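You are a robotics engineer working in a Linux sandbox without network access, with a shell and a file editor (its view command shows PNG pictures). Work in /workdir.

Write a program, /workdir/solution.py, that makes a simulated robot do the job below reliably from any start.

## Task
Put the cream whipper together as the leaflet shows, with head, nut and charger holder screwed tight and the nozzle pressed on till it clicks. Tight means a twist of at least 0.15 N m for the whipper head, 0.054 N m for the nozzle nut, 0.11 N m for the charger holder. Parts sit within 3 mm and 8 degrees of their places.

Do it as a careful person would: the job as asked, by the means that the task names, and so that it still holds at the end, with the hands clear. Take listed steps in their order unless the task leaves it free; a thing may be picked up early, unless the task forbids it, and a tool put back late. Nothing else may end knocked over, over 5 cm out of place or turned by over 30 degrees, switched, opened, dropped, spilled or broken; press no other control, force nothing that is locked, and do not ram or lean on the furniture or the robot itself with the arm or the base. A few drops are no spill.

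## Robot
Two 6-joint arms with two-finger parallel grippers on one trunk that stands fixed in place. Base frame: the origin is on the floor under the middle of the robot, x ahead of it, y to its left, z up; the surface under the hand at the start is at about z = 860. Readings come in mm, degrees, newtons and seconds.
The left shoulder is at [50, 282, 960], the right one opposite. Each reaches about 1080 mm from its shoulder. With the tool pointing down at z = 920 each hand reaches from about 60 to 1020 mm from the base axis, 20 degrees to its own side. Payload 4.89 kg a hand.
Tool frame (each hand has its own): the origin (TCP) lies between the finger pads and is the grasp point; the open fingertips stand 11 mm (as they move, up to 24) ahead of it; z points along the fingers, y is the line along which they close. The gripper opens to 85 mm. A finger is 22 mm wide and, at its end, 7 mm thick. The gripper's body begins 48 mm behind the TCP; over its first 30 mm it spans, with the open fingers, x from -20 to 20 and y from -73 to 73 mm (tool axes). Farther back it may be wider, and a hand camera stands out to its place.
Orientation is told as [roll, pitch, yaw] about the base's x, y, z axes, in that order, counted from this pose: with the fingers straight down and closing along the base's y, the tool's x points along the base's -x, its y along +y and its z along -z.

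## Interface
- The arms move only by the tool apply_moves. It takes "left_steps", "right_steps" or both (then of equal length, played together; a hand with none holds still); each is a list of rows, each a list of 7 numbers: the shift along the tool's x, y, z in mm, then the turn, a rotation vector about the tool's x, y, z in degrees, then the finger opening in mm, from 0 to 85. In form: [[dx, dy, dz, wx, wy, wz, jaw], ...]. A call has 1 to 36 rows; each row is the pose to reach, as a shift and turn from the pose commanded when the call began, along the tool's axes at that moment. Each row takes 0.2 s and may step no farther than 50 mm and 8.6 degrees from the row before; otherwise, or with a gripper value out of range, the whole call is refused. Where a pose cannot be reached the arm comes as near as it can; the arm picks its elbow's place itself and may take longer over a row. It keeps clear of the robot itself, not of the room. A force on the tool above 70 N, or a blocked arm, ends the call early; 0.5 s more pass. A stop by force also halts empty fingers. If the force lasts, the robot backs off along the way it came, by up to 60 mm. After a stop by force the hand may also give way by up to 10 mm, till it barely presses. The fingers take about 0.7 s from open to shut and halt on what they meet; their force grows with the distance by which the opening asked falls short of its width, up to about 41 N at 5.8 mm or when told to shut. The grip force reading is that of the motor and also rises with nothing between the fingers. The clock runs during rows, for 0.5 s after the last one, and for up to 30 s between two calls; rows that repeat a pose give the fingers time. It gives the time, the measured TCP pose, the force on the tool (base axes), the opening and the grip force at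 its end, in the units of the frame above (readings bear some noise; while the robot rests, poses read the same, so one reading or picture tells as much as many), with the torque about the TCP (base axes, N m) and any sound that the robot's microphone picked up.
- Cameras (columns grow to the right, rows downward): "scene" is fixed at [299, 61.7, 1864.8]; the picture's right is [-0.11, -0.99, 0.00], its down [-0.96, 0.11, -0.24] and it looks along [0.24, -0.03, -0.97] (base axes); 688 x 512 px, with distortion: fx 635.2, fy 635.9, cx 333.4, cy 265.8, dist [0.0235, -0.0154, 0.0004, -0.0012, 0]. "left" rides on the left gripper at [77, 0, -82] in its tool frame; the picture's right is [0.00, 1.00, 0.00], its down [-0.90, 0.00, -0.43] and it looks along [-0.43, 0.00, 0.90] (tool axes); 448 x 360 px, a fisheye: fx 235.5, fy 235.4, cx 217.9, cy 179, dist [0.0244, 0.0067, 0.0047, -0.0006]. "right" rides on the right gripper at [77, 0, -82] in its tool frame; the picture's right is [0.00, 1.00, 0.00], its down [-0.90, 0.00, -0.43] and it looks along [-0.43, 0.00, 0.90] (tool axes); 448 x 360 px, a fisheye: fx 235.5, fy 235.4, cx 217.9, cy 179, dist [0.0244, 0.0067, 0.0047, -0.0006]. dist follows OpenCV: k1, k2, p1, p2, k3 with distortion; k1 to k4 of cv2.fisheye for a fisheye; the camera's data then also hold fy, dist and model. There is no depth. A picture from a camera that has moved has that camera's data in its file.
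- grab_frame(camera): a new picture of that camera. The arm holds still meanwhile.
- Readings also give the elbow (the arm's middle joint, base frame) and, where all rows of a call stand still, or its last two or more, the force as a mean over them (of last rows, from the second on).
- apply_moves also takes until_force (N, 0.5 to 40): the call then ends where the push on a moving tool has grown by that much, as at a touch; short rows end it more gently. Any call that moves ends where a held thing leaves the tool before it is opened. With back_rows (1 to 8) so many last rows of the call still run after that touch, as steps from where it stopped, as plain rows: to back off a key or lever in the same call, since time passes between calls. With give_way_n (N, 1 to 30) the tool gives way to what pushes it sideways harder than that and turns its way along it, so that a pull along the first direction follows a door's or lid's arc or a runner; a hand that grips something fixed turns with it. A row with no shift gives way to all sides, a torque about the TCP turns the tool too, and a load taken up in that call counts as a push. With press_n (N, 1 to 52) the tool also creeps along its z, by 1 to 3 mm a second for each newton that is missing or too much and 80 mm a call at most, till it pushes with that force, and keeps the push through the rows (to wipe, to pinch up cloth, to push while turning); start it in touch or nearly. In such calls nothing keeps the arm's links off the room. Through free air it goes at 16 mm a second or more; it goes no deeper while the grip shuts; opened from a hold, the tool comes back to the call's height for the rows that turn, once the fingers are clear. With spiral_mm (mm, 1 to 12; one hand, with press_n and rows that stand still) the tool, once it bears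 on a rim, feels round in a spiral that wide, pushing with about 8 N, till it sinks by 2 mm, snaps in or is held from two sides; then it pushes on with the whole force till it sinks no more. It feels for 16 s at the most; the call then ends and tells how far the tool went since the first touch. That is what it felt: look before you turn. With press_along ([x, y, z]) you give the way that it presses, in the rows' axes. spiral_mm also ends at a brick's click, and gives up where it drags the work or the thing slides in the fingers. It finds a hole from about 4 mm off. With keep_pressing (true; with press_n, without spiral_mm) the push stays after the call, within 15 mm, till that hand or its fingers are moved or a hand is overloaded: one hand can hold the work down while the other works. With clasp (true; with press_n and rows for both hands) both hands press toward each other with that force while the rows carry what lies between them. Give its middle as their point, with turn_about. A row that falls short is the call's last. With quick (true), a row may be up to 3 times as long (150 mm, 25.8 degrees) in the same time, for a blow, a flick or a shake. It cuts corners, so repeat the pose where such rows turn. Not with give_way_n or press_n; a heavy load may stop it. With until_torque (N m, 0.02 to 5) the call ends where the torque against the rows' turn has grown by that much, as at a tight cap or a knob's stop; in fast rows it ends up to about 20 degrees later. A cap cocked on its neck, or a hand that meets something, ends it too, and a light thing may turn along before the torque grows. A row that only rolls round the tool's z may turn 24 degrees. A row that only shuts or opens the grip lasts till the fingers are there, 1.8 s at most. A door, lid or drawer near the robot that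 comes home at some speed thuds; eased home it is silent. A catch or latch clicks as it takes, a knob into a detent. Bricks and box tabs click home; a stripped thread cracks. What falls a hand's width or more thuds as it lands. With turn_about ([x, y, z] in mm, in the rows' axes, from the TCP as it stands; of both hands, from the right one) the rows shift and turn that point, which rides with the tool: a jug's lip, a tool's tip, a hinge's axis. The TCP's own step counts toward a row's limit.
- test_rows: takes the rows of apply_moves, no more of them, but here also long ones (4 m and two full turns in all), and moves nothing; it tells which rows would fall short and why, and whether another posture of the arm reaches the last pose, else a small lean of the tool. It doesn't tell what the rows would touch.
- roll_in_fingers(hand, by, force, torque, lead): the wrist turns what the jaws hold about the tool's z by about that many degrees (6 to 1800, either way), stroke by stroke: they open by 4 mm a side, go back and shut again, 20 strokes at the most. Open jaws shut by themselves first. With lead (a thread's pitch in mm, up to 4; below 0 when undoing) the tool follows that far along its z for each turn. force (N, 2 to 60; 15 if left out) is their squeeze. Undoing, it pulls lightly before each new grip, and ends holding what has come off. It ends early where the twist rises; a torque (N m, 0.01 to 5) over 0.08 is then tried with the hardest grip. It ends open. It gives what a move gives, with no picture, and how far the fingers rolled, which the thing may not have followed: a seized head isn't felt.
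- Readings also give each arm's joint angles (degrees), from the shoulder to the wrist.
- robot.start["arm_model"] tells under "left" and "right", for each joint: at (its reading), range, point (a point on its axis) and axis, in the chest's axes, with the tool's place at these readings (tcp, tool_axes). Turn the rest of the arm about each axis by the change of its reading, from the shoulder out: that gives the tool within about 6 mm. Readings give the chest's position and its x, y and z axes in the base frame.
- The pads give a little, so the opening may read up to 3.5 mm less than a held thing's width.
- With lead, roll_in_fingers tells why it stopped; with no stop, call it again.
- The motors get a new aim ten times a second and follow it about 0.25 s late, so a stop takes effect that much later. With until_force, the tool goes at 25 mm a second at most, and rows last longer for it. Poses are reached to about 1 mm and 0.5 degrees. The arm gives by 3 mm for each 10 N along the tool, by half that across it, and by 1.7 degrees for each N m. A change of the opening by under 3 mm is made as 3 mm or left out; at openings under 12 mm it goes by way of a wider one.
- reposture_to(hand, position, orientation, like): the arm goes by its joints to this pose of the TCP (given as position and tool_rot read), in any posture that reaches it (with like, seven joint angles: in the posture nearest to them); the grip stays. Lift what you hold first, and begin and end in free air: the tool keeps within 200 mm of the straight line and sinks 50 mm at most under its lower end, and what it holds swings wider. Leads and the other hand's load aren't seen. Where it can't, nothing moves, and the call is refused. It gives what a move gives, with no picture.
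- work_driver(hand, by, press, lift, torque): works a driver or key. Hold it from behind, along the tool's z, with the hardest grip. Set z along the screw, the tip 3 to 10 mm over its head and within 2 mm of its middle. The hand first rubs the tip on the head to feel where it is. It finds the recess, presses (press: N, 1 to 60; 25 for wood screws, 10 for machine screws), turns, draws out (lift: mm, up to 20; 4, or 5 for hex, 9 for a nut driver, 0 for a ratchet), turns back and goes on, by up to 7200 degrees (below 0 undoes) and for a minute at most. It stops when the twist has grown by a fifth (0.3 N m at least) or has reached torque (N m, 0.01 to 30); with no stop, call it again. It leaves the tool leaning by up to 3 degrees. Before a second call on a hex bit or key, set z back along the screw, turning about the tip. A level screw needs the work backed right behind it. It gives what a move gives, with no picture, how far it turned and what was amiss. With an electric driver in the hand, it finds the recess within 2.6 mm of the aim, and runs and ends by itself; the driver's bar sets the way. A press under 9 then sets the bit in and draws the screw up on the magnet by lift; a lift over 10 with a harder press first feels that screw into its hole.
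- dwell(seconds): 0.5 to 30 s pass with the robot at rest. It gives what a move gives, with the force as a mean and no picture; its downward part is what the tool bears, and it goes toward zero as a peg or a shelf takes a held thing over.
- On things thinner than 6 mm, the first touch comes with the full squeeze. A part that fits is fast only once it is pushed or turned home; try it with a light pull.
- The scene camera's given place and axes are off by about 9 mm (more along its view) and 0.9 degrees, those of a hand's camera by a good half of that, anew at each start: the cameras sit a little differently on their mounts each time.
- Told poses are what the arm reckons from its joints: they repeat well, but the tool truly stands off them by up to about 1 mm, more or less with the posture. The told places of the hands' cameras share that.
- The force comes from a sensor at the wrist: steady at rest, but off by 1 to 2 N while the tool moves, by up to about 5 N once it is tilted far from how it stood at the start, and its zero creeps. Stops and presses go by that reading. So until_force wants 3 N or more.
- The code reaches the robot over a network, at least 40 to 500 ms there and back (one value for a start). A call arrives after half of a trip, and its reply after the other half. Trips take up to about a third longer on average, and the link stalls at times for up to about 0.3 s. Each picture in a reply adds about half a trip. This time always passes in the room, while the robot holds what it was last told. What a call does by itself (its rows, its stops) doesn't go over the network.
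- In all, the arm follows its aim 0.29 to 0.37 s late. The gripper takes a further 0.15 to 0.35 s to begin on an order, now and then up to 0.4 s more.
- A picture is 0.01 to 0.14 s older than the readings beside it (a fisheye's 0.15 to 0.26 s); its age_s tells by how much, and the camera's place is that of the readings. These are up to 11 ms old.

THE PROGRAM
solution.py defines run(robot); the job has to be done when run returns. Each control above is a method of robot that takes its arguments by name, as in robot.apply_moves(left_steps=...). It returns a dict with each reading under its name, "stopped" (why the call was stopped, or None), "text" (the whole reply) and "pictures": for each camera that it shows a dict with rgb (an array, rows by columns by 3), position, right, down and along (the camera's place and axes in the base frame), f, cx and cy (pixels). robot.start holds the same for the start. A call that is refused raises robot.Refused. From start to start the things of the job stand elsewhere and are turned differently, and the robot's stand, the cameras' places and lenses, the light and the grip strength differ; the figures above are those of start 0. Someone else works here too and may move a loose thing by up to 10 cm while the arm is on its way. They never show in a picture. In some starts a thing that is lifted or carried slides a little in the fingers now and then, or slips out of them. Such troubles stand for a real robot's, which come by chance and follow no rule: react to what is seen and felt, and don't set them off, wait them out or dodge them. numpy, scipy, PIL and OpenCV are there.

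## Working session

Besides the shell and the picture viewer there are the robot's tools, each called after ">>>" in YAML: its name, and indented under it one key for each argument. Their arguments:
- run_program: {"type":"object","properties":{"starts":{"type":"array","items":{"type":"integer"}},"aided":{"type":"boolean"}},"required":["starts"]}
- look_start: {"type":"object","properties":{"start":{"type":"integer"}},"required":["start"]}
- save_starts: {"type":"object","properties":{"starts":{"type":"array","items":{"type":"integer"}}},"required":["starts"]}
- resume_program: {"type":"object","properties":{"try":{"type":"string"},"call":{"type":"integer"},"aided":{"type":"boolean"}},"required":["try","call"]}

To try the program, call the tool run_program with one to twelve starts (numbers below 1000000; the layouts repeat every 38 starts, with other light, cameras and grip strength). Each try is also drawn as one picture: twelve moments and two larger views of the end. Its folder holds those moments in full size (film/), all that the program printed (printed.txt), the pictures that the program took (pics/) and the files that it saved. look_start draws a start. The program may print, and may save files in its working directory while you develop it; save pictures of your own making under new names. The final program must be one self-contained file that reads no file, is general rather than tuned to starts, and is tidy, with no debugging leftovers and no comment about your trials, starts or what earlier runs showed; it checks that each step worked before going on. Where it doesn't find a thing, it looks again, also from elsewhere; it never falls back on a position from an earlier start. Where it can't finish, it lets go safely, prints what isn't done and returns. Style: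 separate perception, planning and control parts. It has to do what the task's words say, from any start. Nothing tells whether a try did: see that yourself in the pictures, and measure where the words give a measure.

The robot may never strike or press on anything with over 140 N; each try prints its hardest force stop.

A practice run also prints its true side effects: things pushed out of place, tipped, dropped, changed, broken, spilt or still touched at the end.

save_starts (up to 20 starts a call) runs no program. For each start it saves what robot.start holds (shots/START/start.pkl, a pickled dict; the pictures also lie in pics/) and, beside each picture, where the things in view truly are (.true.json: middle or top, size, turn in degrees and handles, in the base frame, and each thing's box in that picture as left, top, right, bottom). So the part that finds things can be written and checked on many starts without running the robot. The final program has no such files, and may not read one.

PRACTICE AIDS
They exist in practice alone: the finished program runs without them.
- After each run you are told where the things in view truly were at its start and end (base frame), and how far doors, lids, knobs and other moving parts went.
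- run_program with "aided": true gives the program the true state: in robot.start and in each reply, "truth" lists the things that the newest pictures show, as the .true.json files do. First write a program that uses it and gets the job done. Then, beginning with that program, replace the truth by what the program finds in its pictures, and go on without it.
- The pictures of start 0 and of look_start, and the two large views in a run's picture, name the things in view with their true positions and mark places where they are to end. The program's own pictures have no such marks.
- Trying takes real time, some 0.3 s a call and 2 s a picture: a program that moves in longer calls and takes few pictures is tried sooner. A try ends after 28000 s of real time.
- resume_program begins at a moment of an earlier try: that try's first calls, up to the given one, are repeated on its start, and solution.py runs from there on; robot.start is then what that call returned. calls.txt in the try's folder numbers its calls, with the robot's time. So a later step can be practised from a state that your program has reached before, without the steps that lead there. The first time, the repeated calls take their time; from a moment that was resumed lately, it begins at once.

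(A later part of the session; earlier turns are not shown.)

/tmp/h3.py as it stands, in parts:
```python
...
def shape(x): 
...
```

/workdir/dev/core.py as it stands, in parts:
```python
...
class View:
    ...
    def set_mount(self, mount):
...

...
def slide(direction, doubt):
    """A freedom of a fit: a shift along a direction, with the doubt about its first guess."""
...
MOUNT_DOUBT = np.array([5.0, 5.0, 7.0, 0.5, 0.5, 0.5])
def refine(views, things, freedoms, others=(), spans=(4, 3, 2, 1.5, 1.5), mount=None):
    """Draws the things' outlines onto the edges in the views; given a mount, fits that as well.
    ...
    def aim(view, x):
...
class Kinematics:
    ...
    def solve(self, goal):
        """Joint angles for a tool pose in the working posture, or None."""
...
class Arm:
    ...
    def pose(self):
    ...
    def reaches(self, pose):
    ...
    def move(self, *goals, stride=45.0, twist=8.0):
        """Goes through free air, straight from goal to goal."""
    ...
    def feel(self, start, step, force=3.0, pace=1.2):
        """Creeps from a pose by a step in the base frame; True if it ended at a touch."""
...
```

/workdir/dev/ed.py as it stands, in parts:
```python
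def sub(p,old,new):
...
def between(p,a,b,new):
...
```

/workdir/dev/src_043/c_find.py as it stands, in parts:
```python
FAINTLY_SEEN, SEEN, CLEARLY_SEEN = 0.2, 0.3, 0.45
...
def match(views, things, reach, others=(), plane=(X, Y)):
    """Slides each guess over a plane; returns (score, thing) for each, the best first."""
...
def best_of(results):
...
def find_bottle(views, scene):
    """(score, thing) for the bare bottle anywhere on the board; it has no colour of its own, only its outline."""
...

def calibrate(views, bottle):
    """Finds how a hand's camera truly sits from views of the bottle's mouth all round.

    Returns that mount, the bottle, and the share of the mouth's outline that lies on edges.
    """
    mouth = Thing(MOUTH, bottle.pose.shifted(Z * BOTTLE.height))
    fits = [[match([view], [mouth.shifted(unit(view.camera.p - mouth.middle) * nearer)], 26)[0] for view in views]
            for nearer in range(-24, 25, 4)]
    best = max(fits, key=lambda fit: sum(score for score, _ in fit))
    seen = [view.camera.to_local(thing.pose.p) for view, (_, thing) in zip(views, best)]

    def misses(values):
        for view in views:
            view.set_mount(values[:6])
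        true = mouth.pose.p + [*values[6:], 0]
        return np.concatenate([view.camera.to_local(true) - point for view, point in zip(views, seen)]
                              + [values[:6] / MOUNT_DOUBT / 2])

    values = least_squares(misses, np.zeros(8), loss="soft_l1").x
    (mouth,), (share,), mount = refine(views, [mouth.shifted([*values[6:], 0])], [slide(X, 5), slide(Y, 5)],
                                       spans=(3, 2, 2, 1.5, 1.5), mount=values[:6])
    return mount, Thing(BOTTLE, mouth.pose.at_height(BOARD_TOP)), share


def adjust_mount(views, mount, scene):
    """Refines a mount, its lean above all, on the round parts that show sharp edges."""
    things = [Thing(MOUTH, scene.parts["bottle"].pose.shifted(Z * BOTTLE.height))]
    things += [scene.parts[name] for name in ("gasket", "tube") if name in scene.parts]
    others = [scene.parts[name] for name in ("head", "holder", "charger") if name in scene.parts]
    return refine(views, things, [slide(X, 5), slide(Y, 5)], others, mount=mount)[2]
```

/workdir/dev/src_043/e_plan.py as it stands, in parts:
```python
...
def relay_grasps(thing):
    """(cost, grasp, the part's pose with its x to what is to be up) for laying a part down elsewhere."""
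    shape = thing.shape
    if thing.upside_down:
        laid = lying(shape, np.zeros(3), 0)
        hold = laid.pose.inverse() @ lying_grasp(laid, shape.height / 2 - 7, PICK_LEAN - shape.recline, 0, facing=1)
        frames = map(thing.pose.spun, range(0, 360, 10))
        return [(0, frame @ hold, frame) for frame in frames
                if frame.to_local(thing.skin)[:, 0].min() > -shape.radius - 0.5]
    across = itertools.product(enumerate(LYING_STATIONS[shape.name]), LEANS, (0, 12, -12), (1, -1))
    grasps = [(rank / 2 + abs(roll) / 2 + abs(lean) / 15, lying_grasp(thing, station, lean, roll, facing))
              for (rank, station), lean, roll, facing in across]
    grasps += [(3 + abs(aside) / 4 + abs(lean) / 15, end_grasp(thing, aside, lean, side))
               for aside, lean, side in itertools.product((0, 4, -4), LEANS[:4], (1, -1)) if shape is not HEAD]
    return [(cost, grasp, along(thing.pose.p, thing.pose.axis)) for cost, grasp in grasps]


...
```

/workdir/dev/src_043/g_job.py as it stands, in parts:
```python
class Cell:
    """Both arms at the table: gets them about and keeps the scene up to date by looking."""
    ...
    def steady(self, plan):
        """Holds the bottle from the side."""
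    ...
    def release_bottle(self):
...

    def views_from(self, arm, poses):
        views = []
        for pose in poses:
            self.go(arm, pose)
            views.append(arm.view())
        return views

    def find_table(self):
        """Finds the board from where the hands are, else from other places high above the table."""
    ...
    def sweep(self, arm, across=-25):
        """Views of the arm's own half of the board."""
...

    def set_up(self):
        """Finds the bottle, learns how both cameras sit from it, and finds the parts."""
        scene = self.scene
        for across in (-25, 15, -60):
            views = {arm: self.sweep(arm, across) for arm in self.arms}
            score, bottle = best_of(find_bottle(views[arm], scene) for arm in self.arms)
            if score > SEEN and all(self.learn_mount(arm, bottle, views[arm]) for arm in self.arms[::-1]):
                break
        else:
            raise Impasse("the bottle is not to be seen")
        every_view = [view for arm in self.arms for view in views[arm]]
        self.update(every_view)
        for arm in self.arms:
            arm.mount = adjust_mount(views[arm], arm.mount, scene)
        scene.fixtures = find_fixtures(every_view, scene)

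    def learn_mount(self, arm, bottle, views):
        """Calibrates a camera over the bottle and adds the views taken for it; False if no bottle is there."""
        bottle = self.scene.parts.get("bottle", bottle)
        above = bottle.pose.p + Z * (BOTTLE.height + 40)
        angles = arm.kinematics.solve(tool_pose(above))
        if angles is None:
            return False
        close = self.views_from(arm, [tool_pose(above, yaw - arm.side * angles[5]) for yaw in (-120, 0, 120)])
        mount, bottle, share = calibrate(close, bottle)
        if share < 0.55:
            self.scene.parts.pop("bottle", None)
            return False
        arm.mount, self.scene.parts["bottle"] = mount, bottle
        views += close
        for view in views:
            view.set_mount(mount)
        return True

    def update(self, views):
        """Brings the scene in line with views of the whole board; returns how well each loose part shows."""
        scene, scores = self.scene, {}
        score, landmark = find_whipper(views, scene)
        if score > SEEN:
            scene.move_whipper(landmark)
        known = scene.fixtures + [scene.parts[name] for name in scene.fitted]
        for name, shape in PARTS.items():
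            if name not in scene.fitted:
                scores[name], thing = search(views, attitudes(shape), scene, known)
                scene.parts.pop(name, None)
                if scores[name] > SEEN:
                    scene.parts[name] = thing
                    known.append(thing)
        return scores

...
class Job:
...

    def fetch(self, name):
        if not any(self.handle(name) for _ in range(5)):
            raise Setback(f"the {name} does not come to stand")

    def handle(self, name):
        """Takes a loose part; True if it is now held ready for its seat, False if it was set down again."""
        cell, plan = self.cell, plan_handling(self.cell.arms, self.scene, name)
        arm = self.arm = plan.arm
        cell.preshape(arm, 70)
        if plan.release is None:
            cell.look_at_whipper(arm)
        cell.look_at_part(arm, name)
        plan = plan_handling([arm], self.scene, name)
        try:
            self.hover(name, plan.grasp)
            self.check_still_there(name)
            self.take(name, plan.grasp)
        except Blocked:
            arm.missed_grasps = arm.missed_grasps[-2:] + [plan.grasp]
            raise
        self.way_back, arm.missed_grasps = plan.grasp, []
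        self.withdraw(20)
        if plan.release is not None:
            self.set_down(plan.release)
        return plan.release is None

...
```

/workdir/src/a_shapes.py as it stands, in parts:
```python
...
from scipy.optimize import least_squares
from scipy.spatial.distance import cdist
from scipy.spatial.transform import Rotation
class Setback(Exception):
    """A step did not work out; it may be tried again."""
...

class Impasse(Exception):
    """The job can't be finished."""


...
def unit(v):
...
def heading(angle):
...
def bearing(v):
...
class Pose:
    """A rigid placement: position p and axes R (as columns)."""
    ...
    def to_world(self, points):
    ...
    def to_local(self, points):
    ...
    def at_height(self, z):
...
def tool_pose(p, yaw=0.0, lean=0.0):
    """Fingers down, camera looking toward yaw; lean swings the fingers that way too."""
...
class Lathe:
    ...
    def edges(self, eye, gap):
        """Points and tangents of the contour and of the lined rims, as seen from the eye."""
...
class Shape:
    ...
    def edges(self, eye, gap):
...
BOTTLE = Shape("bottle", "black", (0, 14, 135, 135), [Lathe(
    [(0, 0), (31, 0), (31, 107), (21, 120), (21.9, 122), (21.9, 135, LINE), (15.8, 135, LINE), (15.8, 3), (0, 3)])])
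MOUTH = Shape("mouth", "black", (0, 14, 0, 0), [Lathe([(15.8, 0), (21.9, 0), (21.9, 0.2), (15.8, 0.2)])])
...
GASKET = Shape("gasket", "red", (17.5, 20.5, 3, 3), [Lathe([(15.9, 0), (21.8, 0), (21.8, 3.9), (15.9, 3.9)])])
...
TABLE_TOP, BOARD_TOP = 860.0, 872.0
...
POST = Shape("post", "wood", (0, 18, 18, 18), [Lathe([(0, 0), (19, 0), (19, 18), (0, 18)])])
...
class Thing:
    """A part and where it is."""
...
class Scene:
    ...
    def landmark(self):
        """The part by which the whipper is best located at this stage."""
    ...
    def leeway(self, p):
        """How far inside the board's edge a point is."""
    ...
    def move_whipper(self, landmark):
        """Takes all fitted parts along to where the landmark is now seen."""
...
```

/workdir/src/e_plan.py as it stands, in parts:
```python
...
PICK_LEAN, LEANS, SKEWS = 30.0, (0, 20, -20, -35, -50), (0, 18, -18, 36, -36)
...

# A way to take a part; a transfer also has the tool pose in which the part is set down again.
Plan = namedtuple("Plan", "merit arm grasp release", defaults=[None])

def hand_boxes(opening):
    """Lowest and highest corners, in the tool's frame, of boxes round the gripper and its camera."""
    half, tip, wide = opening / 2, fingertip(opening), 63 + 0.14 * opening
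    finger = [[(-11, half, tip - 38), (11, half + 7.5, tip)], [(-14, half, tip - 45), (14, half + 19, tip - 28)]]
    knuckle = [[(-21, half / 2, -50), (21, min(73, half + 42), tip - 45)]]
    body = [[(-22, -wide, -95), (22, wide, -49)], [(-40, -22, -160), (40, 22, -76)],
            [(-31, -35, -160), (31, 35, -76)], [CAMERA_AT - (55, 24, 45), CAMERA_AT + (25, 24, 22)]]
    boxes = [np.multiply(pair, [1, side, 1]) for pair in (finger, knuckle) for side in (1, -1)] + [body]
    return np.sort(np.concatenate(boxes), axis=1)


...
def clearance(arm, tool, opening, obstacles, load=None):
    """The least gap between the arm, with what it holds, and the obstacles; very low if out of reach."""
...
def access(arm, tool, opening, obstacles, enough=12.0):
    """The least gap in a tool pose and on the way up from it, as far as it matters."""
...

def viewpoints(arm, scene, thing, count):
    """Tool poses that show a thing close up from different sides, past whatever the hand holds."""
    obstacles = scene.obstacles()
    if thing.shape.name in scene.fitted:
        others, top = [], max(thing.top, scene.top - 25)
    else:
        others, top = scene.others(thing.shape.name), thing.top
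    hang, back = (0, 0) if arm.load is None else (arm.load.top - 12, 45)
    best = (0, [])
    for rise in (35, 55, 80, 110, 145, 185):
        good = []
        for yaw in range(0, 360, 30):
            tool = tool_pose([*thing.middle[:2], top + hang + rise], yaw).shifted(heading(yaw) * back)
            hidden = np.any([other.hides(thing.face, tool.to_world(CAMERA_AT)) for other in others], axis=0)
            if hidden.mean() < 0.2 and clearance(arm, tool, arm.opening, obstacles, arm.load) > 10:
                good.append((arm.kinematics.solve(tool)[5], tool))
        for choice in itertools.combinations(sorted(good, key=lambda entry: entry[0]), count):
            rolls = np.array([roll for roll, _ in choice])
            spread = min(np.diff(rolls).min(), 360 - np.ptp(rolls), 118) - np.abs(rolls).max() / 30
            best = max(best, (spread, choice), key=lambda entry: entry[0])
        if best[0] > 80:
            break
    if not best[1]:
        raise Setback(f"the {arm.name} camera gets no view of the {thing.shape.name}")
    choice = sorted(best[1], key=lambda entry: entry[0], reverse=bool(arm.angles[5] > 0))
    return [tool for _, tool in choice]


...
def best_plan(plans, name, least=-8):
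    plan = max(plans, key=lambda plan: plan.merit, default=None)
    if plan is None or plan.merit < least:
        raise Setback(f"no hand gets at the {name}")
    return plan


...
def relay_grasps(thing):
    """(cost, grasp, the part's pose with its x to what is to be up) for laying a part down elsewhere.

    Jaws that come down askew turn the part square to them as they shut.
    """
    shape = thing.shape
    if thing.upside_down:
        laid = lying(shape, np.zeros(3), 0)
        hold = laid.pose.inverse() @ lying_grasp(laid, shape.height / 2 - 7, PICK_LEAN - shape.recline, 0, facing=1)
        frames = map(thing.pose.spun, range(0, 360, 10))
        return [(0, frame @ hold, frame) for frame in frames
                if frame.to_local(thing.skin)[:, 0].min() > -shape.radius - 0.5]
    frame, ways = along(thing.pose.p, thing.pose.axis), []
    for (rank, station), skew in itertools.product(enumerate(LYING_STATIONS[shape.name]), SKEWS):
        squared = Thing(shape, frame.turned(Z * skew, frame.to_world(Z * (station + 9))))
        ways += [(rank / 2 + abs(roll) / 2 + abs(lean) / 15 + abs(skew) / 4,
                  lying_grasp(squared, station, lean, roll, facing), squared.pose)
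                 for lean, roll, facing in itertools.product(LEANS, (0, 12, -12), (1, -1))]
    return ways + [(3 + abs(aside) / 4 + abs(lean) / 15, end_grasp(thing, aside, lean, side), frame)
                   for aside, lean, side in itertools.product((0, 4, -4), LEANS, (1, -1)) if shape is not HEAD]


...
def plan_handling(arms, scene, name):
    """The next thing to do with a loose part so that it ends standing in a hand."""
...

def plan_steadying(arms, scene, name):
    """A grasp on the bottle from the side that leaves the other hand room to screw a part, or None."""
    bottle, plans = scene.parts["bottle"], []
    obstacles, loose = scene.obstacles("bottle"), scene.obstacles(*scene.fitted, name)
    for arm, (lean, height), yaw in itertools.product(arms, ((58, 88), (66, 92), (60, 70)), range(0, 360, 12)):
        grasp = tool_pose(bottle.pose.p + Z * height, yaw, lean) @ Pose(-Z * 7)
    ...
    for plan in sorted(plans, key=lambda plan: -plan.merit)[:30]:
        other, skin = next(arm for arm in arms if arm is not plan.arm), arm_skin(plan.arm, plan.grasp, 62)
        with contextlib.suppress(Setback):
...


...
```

View /tmp/d1.png

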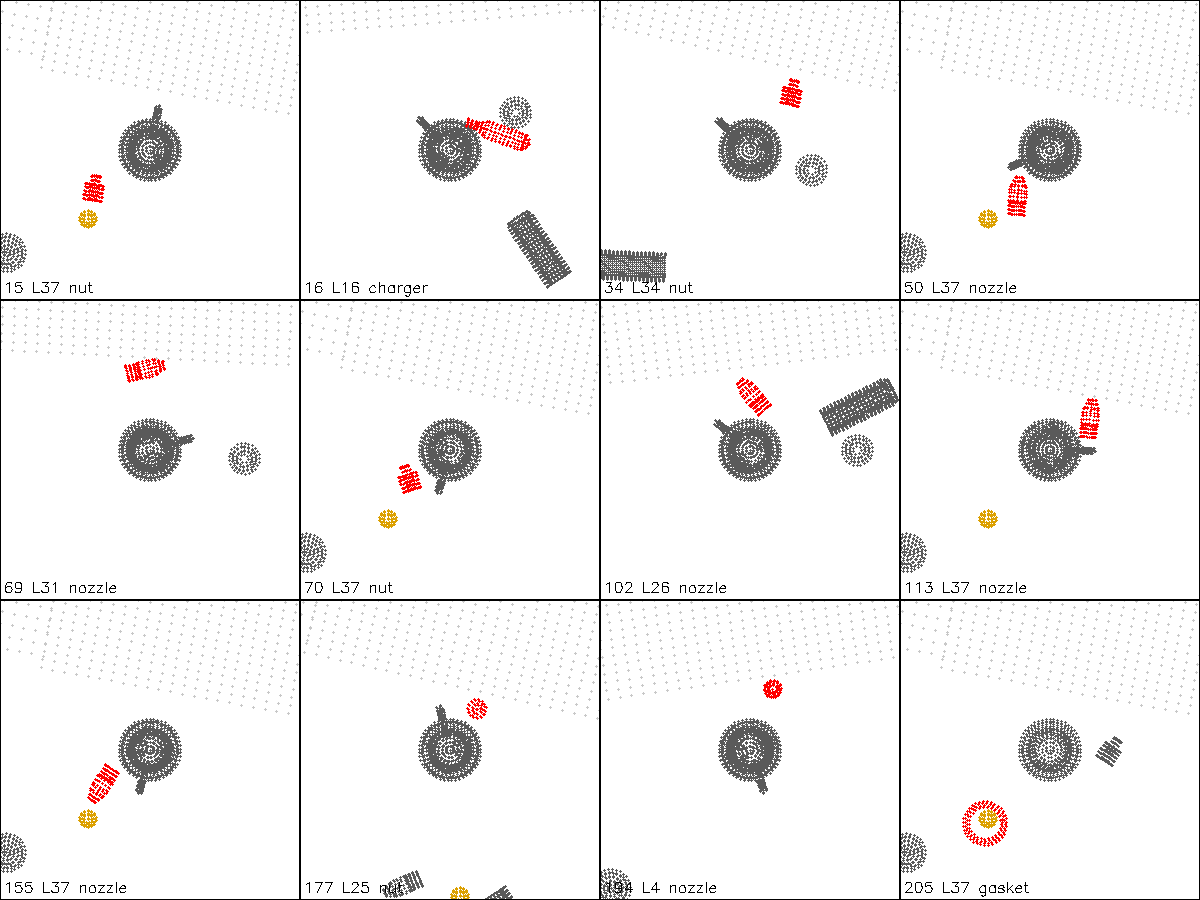

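```bash
cd /workdir && cp dev/src_043/a_shapes.py dev/src_043/e_plan.py src/ && python3 - <<'E'
exec(open('dev/ed.py').read())
sub('e_plan.py','itertools.product((0, 4, -4), LEANS[:4], (1, -1))','itertools.product((0, 4, -4), LEANS, (1, -1))')
sub('a_shapes.py','''class Impasse(Exception):''','''class Cornered(Setback):
    """There is no room for a hand at a part."""


class Impasse(Exception):''')
sub('e_plan.py','raise Setback(f"no hand gets at the {name}")','raise Cornered(f"no hand gets at the {name}")')
between('e_plan.py','def plan_steadying(','        other, skin = next(','''def room_at_bottle(plan, obstacles):
    """The least gap while the open jaws come down beside the bottle and go round it."""
    halfway = plan.grasp.shifted((plan.release.p - plan.grasp.p) / 2)
    return min(clearance(plan.arm, plan.grasp, 85, obstacles) + 4, clearance(plan.arm, halfway, 85, obstacles),
               access(plan.arm, plan.release, 85, obstacles))


def bottle_grasps(arms, scene, name):
    """The ways to grip the bottle from the side while a part is worked on, the best first."""
    bottle, plans = scene.parts["bottle"], []
    obstacles, loose = scene.obstacles("bottle"), scene.obstacles(*scene.fitted, name)
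    for arm, (lean, height), yaw in itertools.product(arms, ((58, 88), (66, 92), (60, 70)), range(0, 360, 12)):
        grasp = tool_pose(bottle.pose.p + Z * height, yaw, lean) @ Pose(-Z * 7)
        plan = Plan(0, arm, grasp, grasp.shifted(-heading(yaw) * 62))
        room = room_at_bottle(plan, obstacles) if arm.reaches(grasp) else 0
        if room > 7:
            spare = min(25, *(clearance(arm, pose, 85, loose) for pose in (grasp, plan.release)))
            slack = min(arm.kinematics.slack(grasp), 40)
            plans.append(plan._replace(merit=room + spare / 3 + slack / 8 - 3 * arm.side * heading(yaw)[1]))
    return sorted(plans, key=lambda plan: -plan.merit)


def whipper_steps(scene, thing, length):
    """Steps of a length by which the whipper can be moved freely, those that lead away from a thing first."""
    whipper = np.vstack([scene.parts[name].skin for name in scene.fitted])[::3]
    obstacles, bottle = KDTree(scene.obstacles(*scene.fitted)), scene.parts["bottle"].pose.p
    steps = [length * heading(bearing(bottle - thing.middle) + angle) for angle in (0, 25, -25, 50, -50, 75, -75)]
    return [step for step in steps if scene.leeway(bottle + step) > BOTTLE.radius + 8
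            and all(obstacles.query(whipper + step * share)[0].min() > 2 + 6 * share for share in (0.25, 0.5, 0.75, 1))]


def plan_clearing(arms, scene, name):
    """A grasp on the bottle, and a short step by which to move the whipper so that a hand gets at a part."""
    grasps = bottle_grasps(arms, scene, name)
    for step in (step for length in (40, 75, 110) for step in whipper_steps(scene, scene.parts[name], length)):
        after = scene.with_whipper_shifted(step)
        obstacles = after.obstacles("bottle")
        plan = next((plan for plan in grasps if room_at_bottle(plan.shifted(step), obstacles) > 7), None)
        with contextlib.suppress(Setback):
            if plan is not None and plan_handling(arms, after, name).merit > 1:
                return plan, step
    raise Setback(f"no hand gets at the {name}, wherever the whipper is set")


def plan_steadying(arms, scene, name):
    """A grasp on the bottle that leaves the other hand room to screw a part, or None."""
    for plan in bottle_grasps(arms, scene, name)[:30]:
''')
between('e_plan.py','# A way to take a part; a transfer','def hand_boxes','''
class Plan(namedtuple("Plan", "merit arm grasp release", defaults=[None])):
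    """A way to take a part; a transfer also has the tool pose in which the part is set down again."""

    def shifted(self, step):
        return self._replace(grasp=self.grasp.shifted(step), release=self.release.shifted(step))


''')
sub('a_shapes.py','from scipy.spatial.distance','from scipy.spatial import KDTree\nfrom scipy.spatial.distance')
open('src/a_shapes.py','a').write('''
    def with_whipper_shifted(self, step):
        scene = copy.copy(self)
        scene.parts = dict(self.parts)
        scene.move_whipper(self.landmark.shifted(step))
        return scene
''')
sub('g_job.py','''    def views_from(self''','''    def make_room(self, name):
        """Lifts the whipper just off the board and sets it a little aside, so that a hand gets at a part."""
        plan, step = plan_clearing(self.arms, self.scene, name)
        self.steady(plan)
        arm, raised = plan.arm, plan.grasp.shifted(Z * 5)
        with contextlib.suppress(Blocked):
            arm.move(raised, raised.shifted(step), stride=3)
        arm.feel(arm.aim, -Z * (arm.aim.p[2] - plan.grasp.p[2]))
        step = (arm.pose.p - plan.grasp.p) * [1, 1, 0]
        self.scene.move_whipper(self.scene.landmark.shifted(step))
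        self.steadying = plan.shifted(step)
        self.release_bottle()

    def views_from(self''')
between('g_job.py','    def fetch(self, name):','    def handle(self','''    def fetch(self, name):
        for _ in range(6):
            try:
                if self.handle(name):
                    return
            except Cornered:
                self.cell.make_room(name)
        raise Setback(f"the {name} does not come to stand")

''')
sub('dev/drop.py','''    except Setback as e: r='!! '+str(e)''','''    except Cornered:
        try: p,st=plan_clearing(arms,s,name); r=f'moved {p.arm.name} {np.round(st)} {np.linalg.norm(st):.0f}'
        except Setback as e: r='!! '+str(e)
    except Setback as e: r='!! '+str(e)''')
E
python3 dev/build.py dbg.py log.py; python3 dev/check.py; time python3 dev/drop.py '[15, 16, 34, 50, 69, 70, 75, 102, 113, 153, 155, 169, 177, 194, 205]'
```

```text
checked 2201 lines
15 37 nut L 67 30 moved right [  6. -39.   0.] 40 6
16 16 charger L 51 22 moved left [-13.  38.   0.] 40 9
34 34 nut L 71 114 moved left [-32.  24.   0.] 40 5
50 37 nozzle L 56 26 moved right [-26. -70.   0.] 75 16
69 31 nozzle L 81 126 moved right [-51.  55.   0.] 75 62
70 37 nut L 50 42 moved right [  6. -40.   0.] 40 5
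75 37 nozzle L 51 28 moved right [ -21. -108.    0.] 110 16
102 26 nozzle L 55 109 moved right [-40.   2.   0.] 40 8
113 37 nozzle L 51 115 moved right [-25.  31.   0.] 40 9
153 1 charger L 63 95 moved left [-22.  33.   0.] 40 6
155 37 nozzle L 59 34 moved right [  8. -39.   0.] 40 8
169 17 nozzle L 46 -44 ok 2.0 slant1.0 2
177 25 nut S 49 120 moved left [-33.  22.   0.] 40 6
194 4 nozzle S 65 124 moved right [-37.  14.   0.] 40 7
205 37 gasket S 98 -7 !! no hand gets at the gasket, wherever the whipper is set 5
1 of 15 [205] max s 62 no board []
real	1m26.373s
user	2m47.858s
sys	0m0.138s
```

```bash
cd /workdir && python3 - <<'E'
exec(open('dev/ed.py').read())
between('c_find.py','def calibrate(views','def adjust_mount','''def round_marks(scene):
    """Rings at known heights on which a camera can be calibrated, the best first."""
    post, ring = scene.fixtures
    return [Thing(MOUTH, scene.parts["bottle"].pose.shifted(Z * BOTTLE.height)),
            Thing(GASKET, post.pose.shifted(Z * POST.height)), ring]


def calibrate(views, mark):
    """Finds how a hand's camera truly sits from views of a round mark from all sides.

    Returns that mount, the mark, and the share of its outline that lies on edges.
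    """
    fits = [[match([view], [mark.shifted(unit(view.camera.p - mark.middle) * nearer)], 26)[0] for view in views]
            for nearer in range(-24, 25, 4)]
    best = max(fits, key=lambda fit: sum(score for score, _ in fit))
    seen = [view.camera.to_local(thing.pose.p) for view, (_, thing) in zip(views, best)]

    def misses(values):
        for view in views:
            view.set_mount(values[:6])
        true = mark.pose.p + [*values[6:], 0]
        return np.concatenate([view.camera.to_local(true) - point for view, point in zip(views, seen)]
                              + [values[:6] / MOUNT_DOUBT / 2])

    values = least_squares(misses, np.zeros(8), loss="soft_l1").x
    (mark,), (share,), mount = refine(views, [mark.shifted([*values[6:], 0])], [slide(X, 5), slide(Y, 5)],
                                      spans=(3, 2, 2, 1.5, 1.5), mount=values[:6])
    return mount, mark, share


''')
sub('c_find.py','''    things = [Thing(MOUTH, scene.parts["bottle"].pose.shifted(Z * BOTTLE.height))]
    things += [scene.parts[name] for name in ("gasket", "tube") if name in scene.parts]
''','''    things = round_marks(scene)[:1] + [scene.parts[name] for name in ("gasket", "tube") if name in scene.parts]
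''')
between('g_job.py','    def set_up(self):','        else:\n            raise Impasse("the bottle','''    def set_up(self):
        """Finds the bottle, learns how both cameras sit, and finds the parts."""
        scene = self.scene
        for across in (-25, 15, -60):
            views = {arm: self.sweep(arm, across) for arm in self.arms}
            score, scene.parts["bottle"] = best_of(find_bottle(views[arm], scene) for arm in self.arms)
            if score > SEEN and all(self.learn_mount(arm, views[arm]) for arm in self.arms[::-1]):
                break
''')
between('g_job.py','    def learn_mount(','    def update(self','''    def learn_mount(self, arm, views):
        """Calibrates a camera over a round mark and adds the views taken for it; False if the bottle isn't there."""
        mark, poses = plan_calibration(arm, round_marks(self.scene))
        close = self.views_from(arm, poses)
        mount, mark, share = calibrate(close, mark)
        if share < 0.55:
            return mark.shape is not MOUTH
        if mark.shape is MOUTH:
            self.scene.parts["bottle"] = Thing(BOTTLE, mark.pose.at_height(BOARD_TOP))
        arm.mount = mount
        views += close
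        for view in views:
            view.set_mount(mount)
        return True

''')
sub('e_plan.py','def viewpoints(','''def plan_calibration(arm, marks):
    """The best mark that the arm reaches, else the one most to its own side, and three tool poses over it."""
    for mark in (marks[0], max(marks, key=lambda mark: arm.side * mark.pose.p[1])):
        above = [*mark.pose.p[:2], max(mark.pose.p[2] + 40, BOARD_TOP + 105)]
        angles = arm.kinematics.solve(tool_pose(above))
        if angles is not None:
            return mark, [tool_pose(above, yaw - arm.side * angles[5]) for yaw in (-120, 0, 120)]
    raise Impasse(f"the {arm.name} arm does not reach the board")


def viewpoints(''')
E
cat > dev/x_cal.py <<'E'
def _run(robot):
    cell=Cell(robot); cell.find_table(); marks=None
    f0=list(cell.scene.fixtures); cell.set_up(); cell.scene.fixtures=f0
    for arm in cell.arms:
        mark,poses=plan_calibration(arm,[round_marks(cell.scene)[1 if arm.side>0 else 2]])
        close=cell.views_from(arm,poses); P=close[0].tool.to_world([[0,0,40],[0,0,80],[0,0,200]]); a=close[0].camera.to_local(P)
        mount,m,share=calibrate(close,mark); print(arm.name,mark.shape.name,round(share,2),np.round(m.pose.p-mark.pose.p)[:2],np.round(mount-arm.mount,1),np.round(close[0].camera.to_world(a)-P,1).tolist())
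E
python3 dev/build.py dbg.py log.py x_cal.py; python3 dev/check.py
```

```text
checked 2213 lines
```

>>> run_program:
  starts: [58,59,60,62,64]
  aided: true

```text
start 58: the program ran to its end; ended at 114 s after 42 calls; force stops 0; side effects: none; picture: runs/047_start58/film.png
truly, at the start (base frame, mm): whipper bottle middle [528.0, -98.0, 939.0], turned 38.0 degrees; measuring tube middle [630.0, -128.0, 898.0], turned -131.0 degrees; head gasket middle [536.0, 102.0, 892.0], turned -100.0 degrees; gas charger middle [508.0, 21.0, 904.0], turned -162.0 degrees; whipper head middle [448.0, -217.0, 894.0], turned 179.0 degrees; nozzle nut middle [543.0, -327.0, 881.0], turned 0.0 degrees; piping nozzle middle [582.0, -281.0, 880.0], turned -143.0 degrees; charger holder middle [608.0, -350.0, 886.0], turned -176.0 degrees; walnut middle [672.0, -456.0, 879.0], turned 133.0 degrees; walnut middle [668.0, -495.0, 880.0], turned 87.0 degrees; leaflet middle [784.0, -166.0, 993.0], turned -100.0 degrees; walnut middle [723.0, -460.0, 880.0], turned 112.0 degrees; dairy board middle [547.0, -123.0, 875.0], turned -100.0 degrees; walnut middle [665.0, -534.0, 880.0], turned 102.0 degrees; walnut middle [704.0, -502.0, 879.0], turned 123.0 degrees; nut tray middle [713.0, -499.0, 875.0], turned 80.0 degrees
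truly, at the end (base frame, mm): whipper bottle middle [528.0, -98.0, 939.0], turned 38.0 degrees; measuring tube middle [630.0, -128.0, 898.0], turned -131.0 degrees; head gasket middle [536.0, 102.0, 892.0], turned -100.0 degrees; gas charger middle [508.0, 21.0, 904.0], turned -162.0 degrees; whipper head middle [448.0, -217.0, 894.0], turned 179.0 degrees; nozzle nut middle [543.0, -327.0, 881.0], turned 0.0 degrees; piping nozzle middle [582.0, -281.0, 880.0], turned -143.0 degrees; charger holder middle [608.0, -350.0, 886.0], turned -176.0 degrees; dairy board middle [547.0, -123.0, 875.0], turned -100.0 degrees; leaflet middle [784.0, -166.0, 993.0], turned -100.0 degrees; walnut middle [672.0, -456.0, 879.0], turned 133.0 degrees; walnut middle [723.0, -460.0, 880.0], turned 112.0 degrees; walnut middle [668.0, -495.0, 880.0], turned 87.0 degrees; walnut middle [704.0, -502.0, 879.0], turned 123.0 degrees; walnut middle [758.0, -465.0, 879.0], turned 105.0 degrees; nut tray middle [713.0, -499.0, 875.0], turned 80.0 degrees
left gasket 0.92 [-5.  7.] [ 0.6  0.5 -0.1  0.2 -0.1 -0.3] [[0.2, -0.3, 0.1], [0.2, -0.2, 0.1], [0.1, 0.4, 0.1]]
right ring 0.72 [-10.   2.] [-0.1  0.1  5.7  0.   0.1  0.4] [[-1.1, -2.2, -5.2], [-0.9, -2.2, -5.2], [-0.5, -2.3, -5.2]]
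END 42 113.6 bottle

start 59: the program ran to its end; ended at 129 s after 42 calls; force stops 0; side effects: none; picture: runs/047_start59/film.png
truly, at the start (base frame, mm): whipper bottle middle [578.0, 94.0, 939.0], turned 7.0 degrees; measuring tube middle [417.0, 356.0, 898.0], turned -85.0 degrees; head gasket middle [477.0, 306.0, 892.0], turned -88.0 degrees; gas charger middle [447.0, 7.0, 904.0], turned -21.0 degrees; whipper head middle [601.0, 285.0, 894.0], turned -150.0 degrees; nozzle nut middle [444.0, -50.0, 881.0], turned -152.0 degrees; piping nozzle middle [523.0, -142.0, 880.0], turned 148.0 degrees; charger holder middle [469.0, -137.0, 886.0], turned 56.0 degrees; juice glass middle [714.0, 366.0, 903.0], turned 92.0 degrees; juice glass middle [710.0, 466.0, 903.0], turned 92.0 degrees; dairy board middle [536.0, 88.0, 875.0], turned -88.0 degrees; leaflet middle [777.0, 99.0, 993.0], turned -88.0 degrees; orange half middle [829.0, 376.0, 892.0], turned 92.0 degrees; orange half middle [825.0, 461.0, 892.0], turned 92.0 degrees; breakfast board middle [826.0, 449.0, 867.0], turned 92.0 degrees
truly, at the end (base frame, mm): whipper bottle middle [578.0, 94.0, 939.0], turned 7.0 degrees; measuring tube middle [417.0, 356.0, 898.0], turned -85.0 degrees; head gasket middle [477.0, 306.0, 892.0], turned -88.0 degrees; gas charger middle [447.0, 7.0, 904.0], turned -21.0 degrees; whipper head middle [601.0, 285.0, 894.0], turned -150.0 degrees; nozzle nut middle [444.0, -50.0, 881.0], turned -152.0 degrees; piping nozzle middle [523.0, -142.0, 880.0], turned 148.0 degrees; charger holder middle [469.0, -137.0, 886.0], turned 56.0 degrees; dairy board middle [536.0, 88.0, 875.0], turned -88.0 degrees; leaflet middle [777.0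, 99.0, 993.0], turned -88.0 degrees; walnut middle [731.0, -209.0, 879.0], turned 146.0 degrees; walnut middle [736.0, -248.0, 880.0], turned 99.0 degrees; walnut middle [772.0, -247.0, 879.0], turned 135.0 degrees; nut tray middle [781.0, -241.0, 875.0], turned 92.0 degrees; walnut middle [741.0, -287.0, 880.0], turned 115.0 degrees; walnut middle [773.0, -285.0, 879.0], turned 108.0 degrees
left gasket 0.82 [2. 6.] [ 1.1 -1.   0.4 -0.3 -0.3 -0.3] [[0.4, -0.2, -0.3], [0.0, -0.3, -0.3], [-1.1, -0.5, -0.3]]
right ring 0.65 [-4.  1.] [-0.5 -0.   5.6  0.1  0.2  0.1] [[-0.3, -2.3, -5.1], [-0.1, -2.2, -5.1], [0.3, -2.2, -5.1]]
END 42 128.3 bottle

start 60: the program ran to its end; ended at 129 s after 44 calls; force stops 0; side effects: none; picture: runs/047_start60/film.png
truly, at the start (base frame, mm): whipper bottle middle [578.0, 37.0, 939.0], turned 80.0 degrees; measuring tube middle [612.0, 176.0, 898.0], turned 121.0 degrees; head gasket middle [485.0, 172.0, 892.0], turned -92.0 degrees; gas charger middle [610.0, -243.0, 904.0], turned 155.0 degrees; whipper head middle [437.0, -14.0, 894.0], turned -44.0 degrees; nozzle nut middle [406.0, -216.0, 881.0], turned 164.0 degrees; piping nozzle middle [444.0, -196.0, 880.0], turned -26.0 degrees; charger holder middle [622.0, -310.0, 886.0], turned 55.0 degrees; dairy board middle [527.0, -50.0, 875.0], turned -92.0 degrees; walnut middle [698.0, -362.0, 879.0], turned 141.0 degrees; leaflet middle [768.0, -59.0, 993.0], turned -92.0 degrees; juice glass middle [726.0, 213.0, 903.0], turned 88.0 degrees; walnut middle [700.0, -401.0, 880.0], turned 95.0 degrees; juice glass middle [730.0, 313.0, 903.0], turned 88.0 degrees; walnut middle [749.0, -359.0, 880.0], turned 120.0 degrees; walnut middle [702.0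, -440.0, 880.0], turned 110.0 degrees
truly, at the end (base frame, mm): whipper bottle middle [578.0, 37.0, 939.0], turned 80.0 degrees; measuring tube middle [612.0, 176.0, 898.0], turned 121.0 degrees; head gasket middle [485.0, 172.0, 892.0], turned -92.0 degrees; gas charger middle [610.0, -243.0, 904.0], turned 155.0 degrees; whipper head middle [437.0, -14.0, 894.0], turned -44.0 degrees; nozzle nut middle [406.0, -216.0, 881.0], turned 164.0 degrees; piping nozzle middle [444.0, -196.0, 880.0], turned -26.0 degrees; charger holder middle [622.0, -310.0, 886.0], turned 55.0 degrees; dairy board middle [527.0, -50.0, 875.0], turned -92.0 degrees; leaflet middle [768.0, -59.0, 993.0], turned -92.0 degrees; walnut middle [698.0, -362.0, 879.0], turned 141.0 degrees; walnut middle [736.0, -403.0, 879.0], turned 131.0 degrees; nut tray middle [745.0, -398.0, 875.0], turned 88.0 degrees; walnut middle [702.0, -440.0, 880.0], turned 110.0 degrees; walnut middle [734.0, -441.0, 879.0], turned 104.0 degrees; walnut middle [782.0, -411.0, 880.0], turned 142.0 degrees
left gasket 0.94 [ 0. -1.] [-1.6 -2.   0.8 -0.6  0.4  0.2] [[-0.3, 0.4, -0.7], [-0.3, -0.1, -0.7], [-0.5, -1.8, -0.7]]
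right ring 0.66 [-5. -5.] [ 0.2  0.1  5.5  0.  -0.  -0.3] [[-0.5, -2.3, -5.0], [-0.6, -2.3, -5.0], [-0.9, -2.1, -5.0]]
END 44 128.2 bottle

start 62: the program ran to its end; ended at 118 s after 42 calls; force stops 0; side effects: none; picture: runs/047_start62/film.png
truly, at the start (base frame, mm): whipper bottle middle [537.0, -54.0, 939.0], turned -6.0 degrees; measuring tube middle [639.0, 238.0, 898.0], turned -54.0 degrees; head gasket middle [544.0, 206.0, 892.0], turned -89.0 degrees; gas charger middle [700.0, -174.0, 904.0], turned -44.0 degrees; whipper head middle [639.0, 123.0, 894.0], turned -104.0 degrees; nozzle nut middle [486.0, 132.0, 881.0], turned 94.0 degrees; piping nozzle middle [467.0, -82.0, 880.0], turned 44.0 degrees; charger holder middle [595.0, -146.0, 886.0], turned -47.0 degrees; dairy board middle [598.0, -13.0, 875.0], turned -89.0 degrees; walnut middle [785.0, -316.0, 879.0], turned 144.0 degrees; leaflet middle [839.0, -9.0, 993.0], turned -89.0 degrees; walnut middle [789.0, -354.0, 880.0], turned 98.0 degrees; walnut middle [836.0, -310.0, 880.0], turned 123.0 degrees; walnut middle [793.0, -393.0, 880.0], turned 113.0 degrees; walnut middle [825.0, -354.0, 879.0], turned 134.0 degrees
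truly, at the end (base frame, mm): whipper bottle middle [537.0, -54.0, 939.0], turned -6.0 degrees; measuring tube middle [639.0, 238.0, 898.0], turned -54.0 degrees; head gasket middle [544.0, 206.0, 892.0], turned -89.0 degrees; gas charger middle [700.0, -174.0, 904.0], turned -44.0 degrees; whipper head middle [639.0, 123.0, 894.0], turned -104.0 degrees; nozzle nut middle [486.0, 132.0, 881.0], turned 94.0 degrees; piping nozzle middle [467.0, -82.0, 880.0], turned 44.0 degrees; charger holder middle [595.0, -146.0, 886.0], turned -47.0 degrees; dairy board middle [598.0, -13.0, 875.0], turned -89.0 degrees; leaflet middle [839.0, -9.0, 993.0], turned -89.0 degrees; walnut middle [785.0, -316.0, 879.0], turned 144.0 degrees; walnut middle [871.0, -308.0, 879.0], turned 116.0 degrees; nut tray middle [833.0, -349.0, 875.0], turned 91.0 degrees; walnut middle [871.0, -360.0, 880.0], turned 145.0 degrees; walnut middle [879.0, -395.0, 880.0], turned 89.0 degrees; leaf plate middle [1002.0, -246.0, 867.0], turned 91.0 degrees
left gasket 0.94 [-1.  4.] [-0.6 -1.   0.5 -0.3  0.2  0.4] [[-0.3, 0.1, -0.4], [-0.3, -0.2, -0.4], [-0.2, -1.2, -0.4]]
right ring 0.57 [-1. -1.] [-0.7 -0.1  6.9  0.1  0.3  0.1] [[-0.8, -2.6, -6.4], [-0.6, -2.5, -6.4], [0.0, -2.4, -6.4]]
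END 42 117.9 bottle

start 64: the program ran to its end; ended at 136 s after 56 calls; force stops 0; side effects: none; picture: runs/047_start64/film.png
truly, at the start (base frame, mm): whipper bottle middle [600.0, 110.0, 939.0], turned 142.0 degrees; measuring tube middle [612.0, 209.0, 898.0], turned 96.0 degrees; head gasket middle [469.0, 338.0, 892.0], turned -84.0 degrees; gas charger middle [576.0, 309.0, 904.0], turned 100.0 degrees; whipper head middle [569.0, 377.0, 894.0], turned -167.0 degrees; nozzle nut middle [470.0, -51.0, 881.0], turned -168.0 degrees; piping nozzle middle [440.0, -104.0, 880.0], turned -164.0 degrees; charger holder middle [644.0, 0.0, 886.0], turned 144.0 degrees; juice glass middle [702.0, 414.0, 903.0], turned 96.0 degrees; juice glass middle [691.0, 513.0, 903.0], turned 96.0 degrees
truly, at the end (base frame, mm): whipper bottle middle [600.0, 110.0, 939.0], turned 142.0 degrees; measuring tube middle [612.0, 209.0, 898.0], turned 96.0 degrees; head gasket middle [469.0, 338.0, 892.0], turned -84.0 degrees; gas charger middle [576.0, 309.0, 904.0], turned 100.0 degrees; whipper head middle [569.0, 377.0, 894.0], turned -167.0 degrees; nozzle nut middle [470.0, -51.0, 881.0], turned -168.0 degrees; piping nozzle middle [440.0, -104.0, 880.0], turned -164.0 degrees; charger holder middle [644.0, 0.0, 886.0], turned 144.0 degrees; dairy board middle [542.0, 125.0, 875.0], turned -84.0 degrees; leaflet middle [782.0, 151.0, 993.0], turned -84.0 degrees; walnut middle [756.0, -159.0, 879.0], turned 149.0 degrees; walnut middle [806.0, -149.0, 880.0], turned 128.0 degrees; walnut middle [764.0, -198.0, 880.0], turned 103.0 degrees; walnut middle [800.0, -194.0, 879.0], turned 139.0 degrees; walnut middle [841.0, -144.0,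 879.0], turned 122.0 degrees; nut tray middle [808.0, -188.0, 875.0], turned 96.0 degrees
left gasket 0.92 [3. 4.] [-0.7 -0.9 -0.3 -0.3  0.2 -0.3] [[0.2, 0.4, 0.2], [0.1, 0.2, 0.2], [0.1, -0.4, 0.2]]
right ring 0.53 [ 2. -1.] [-0.   0.2  7.6  0.2 -0.  -0.1] [[-0.3, -2.9, -7.1], [-0.3, -2.7, -7.1], [-0.4, -2.2, -7.1]]
END 56 136.2 bottle
```

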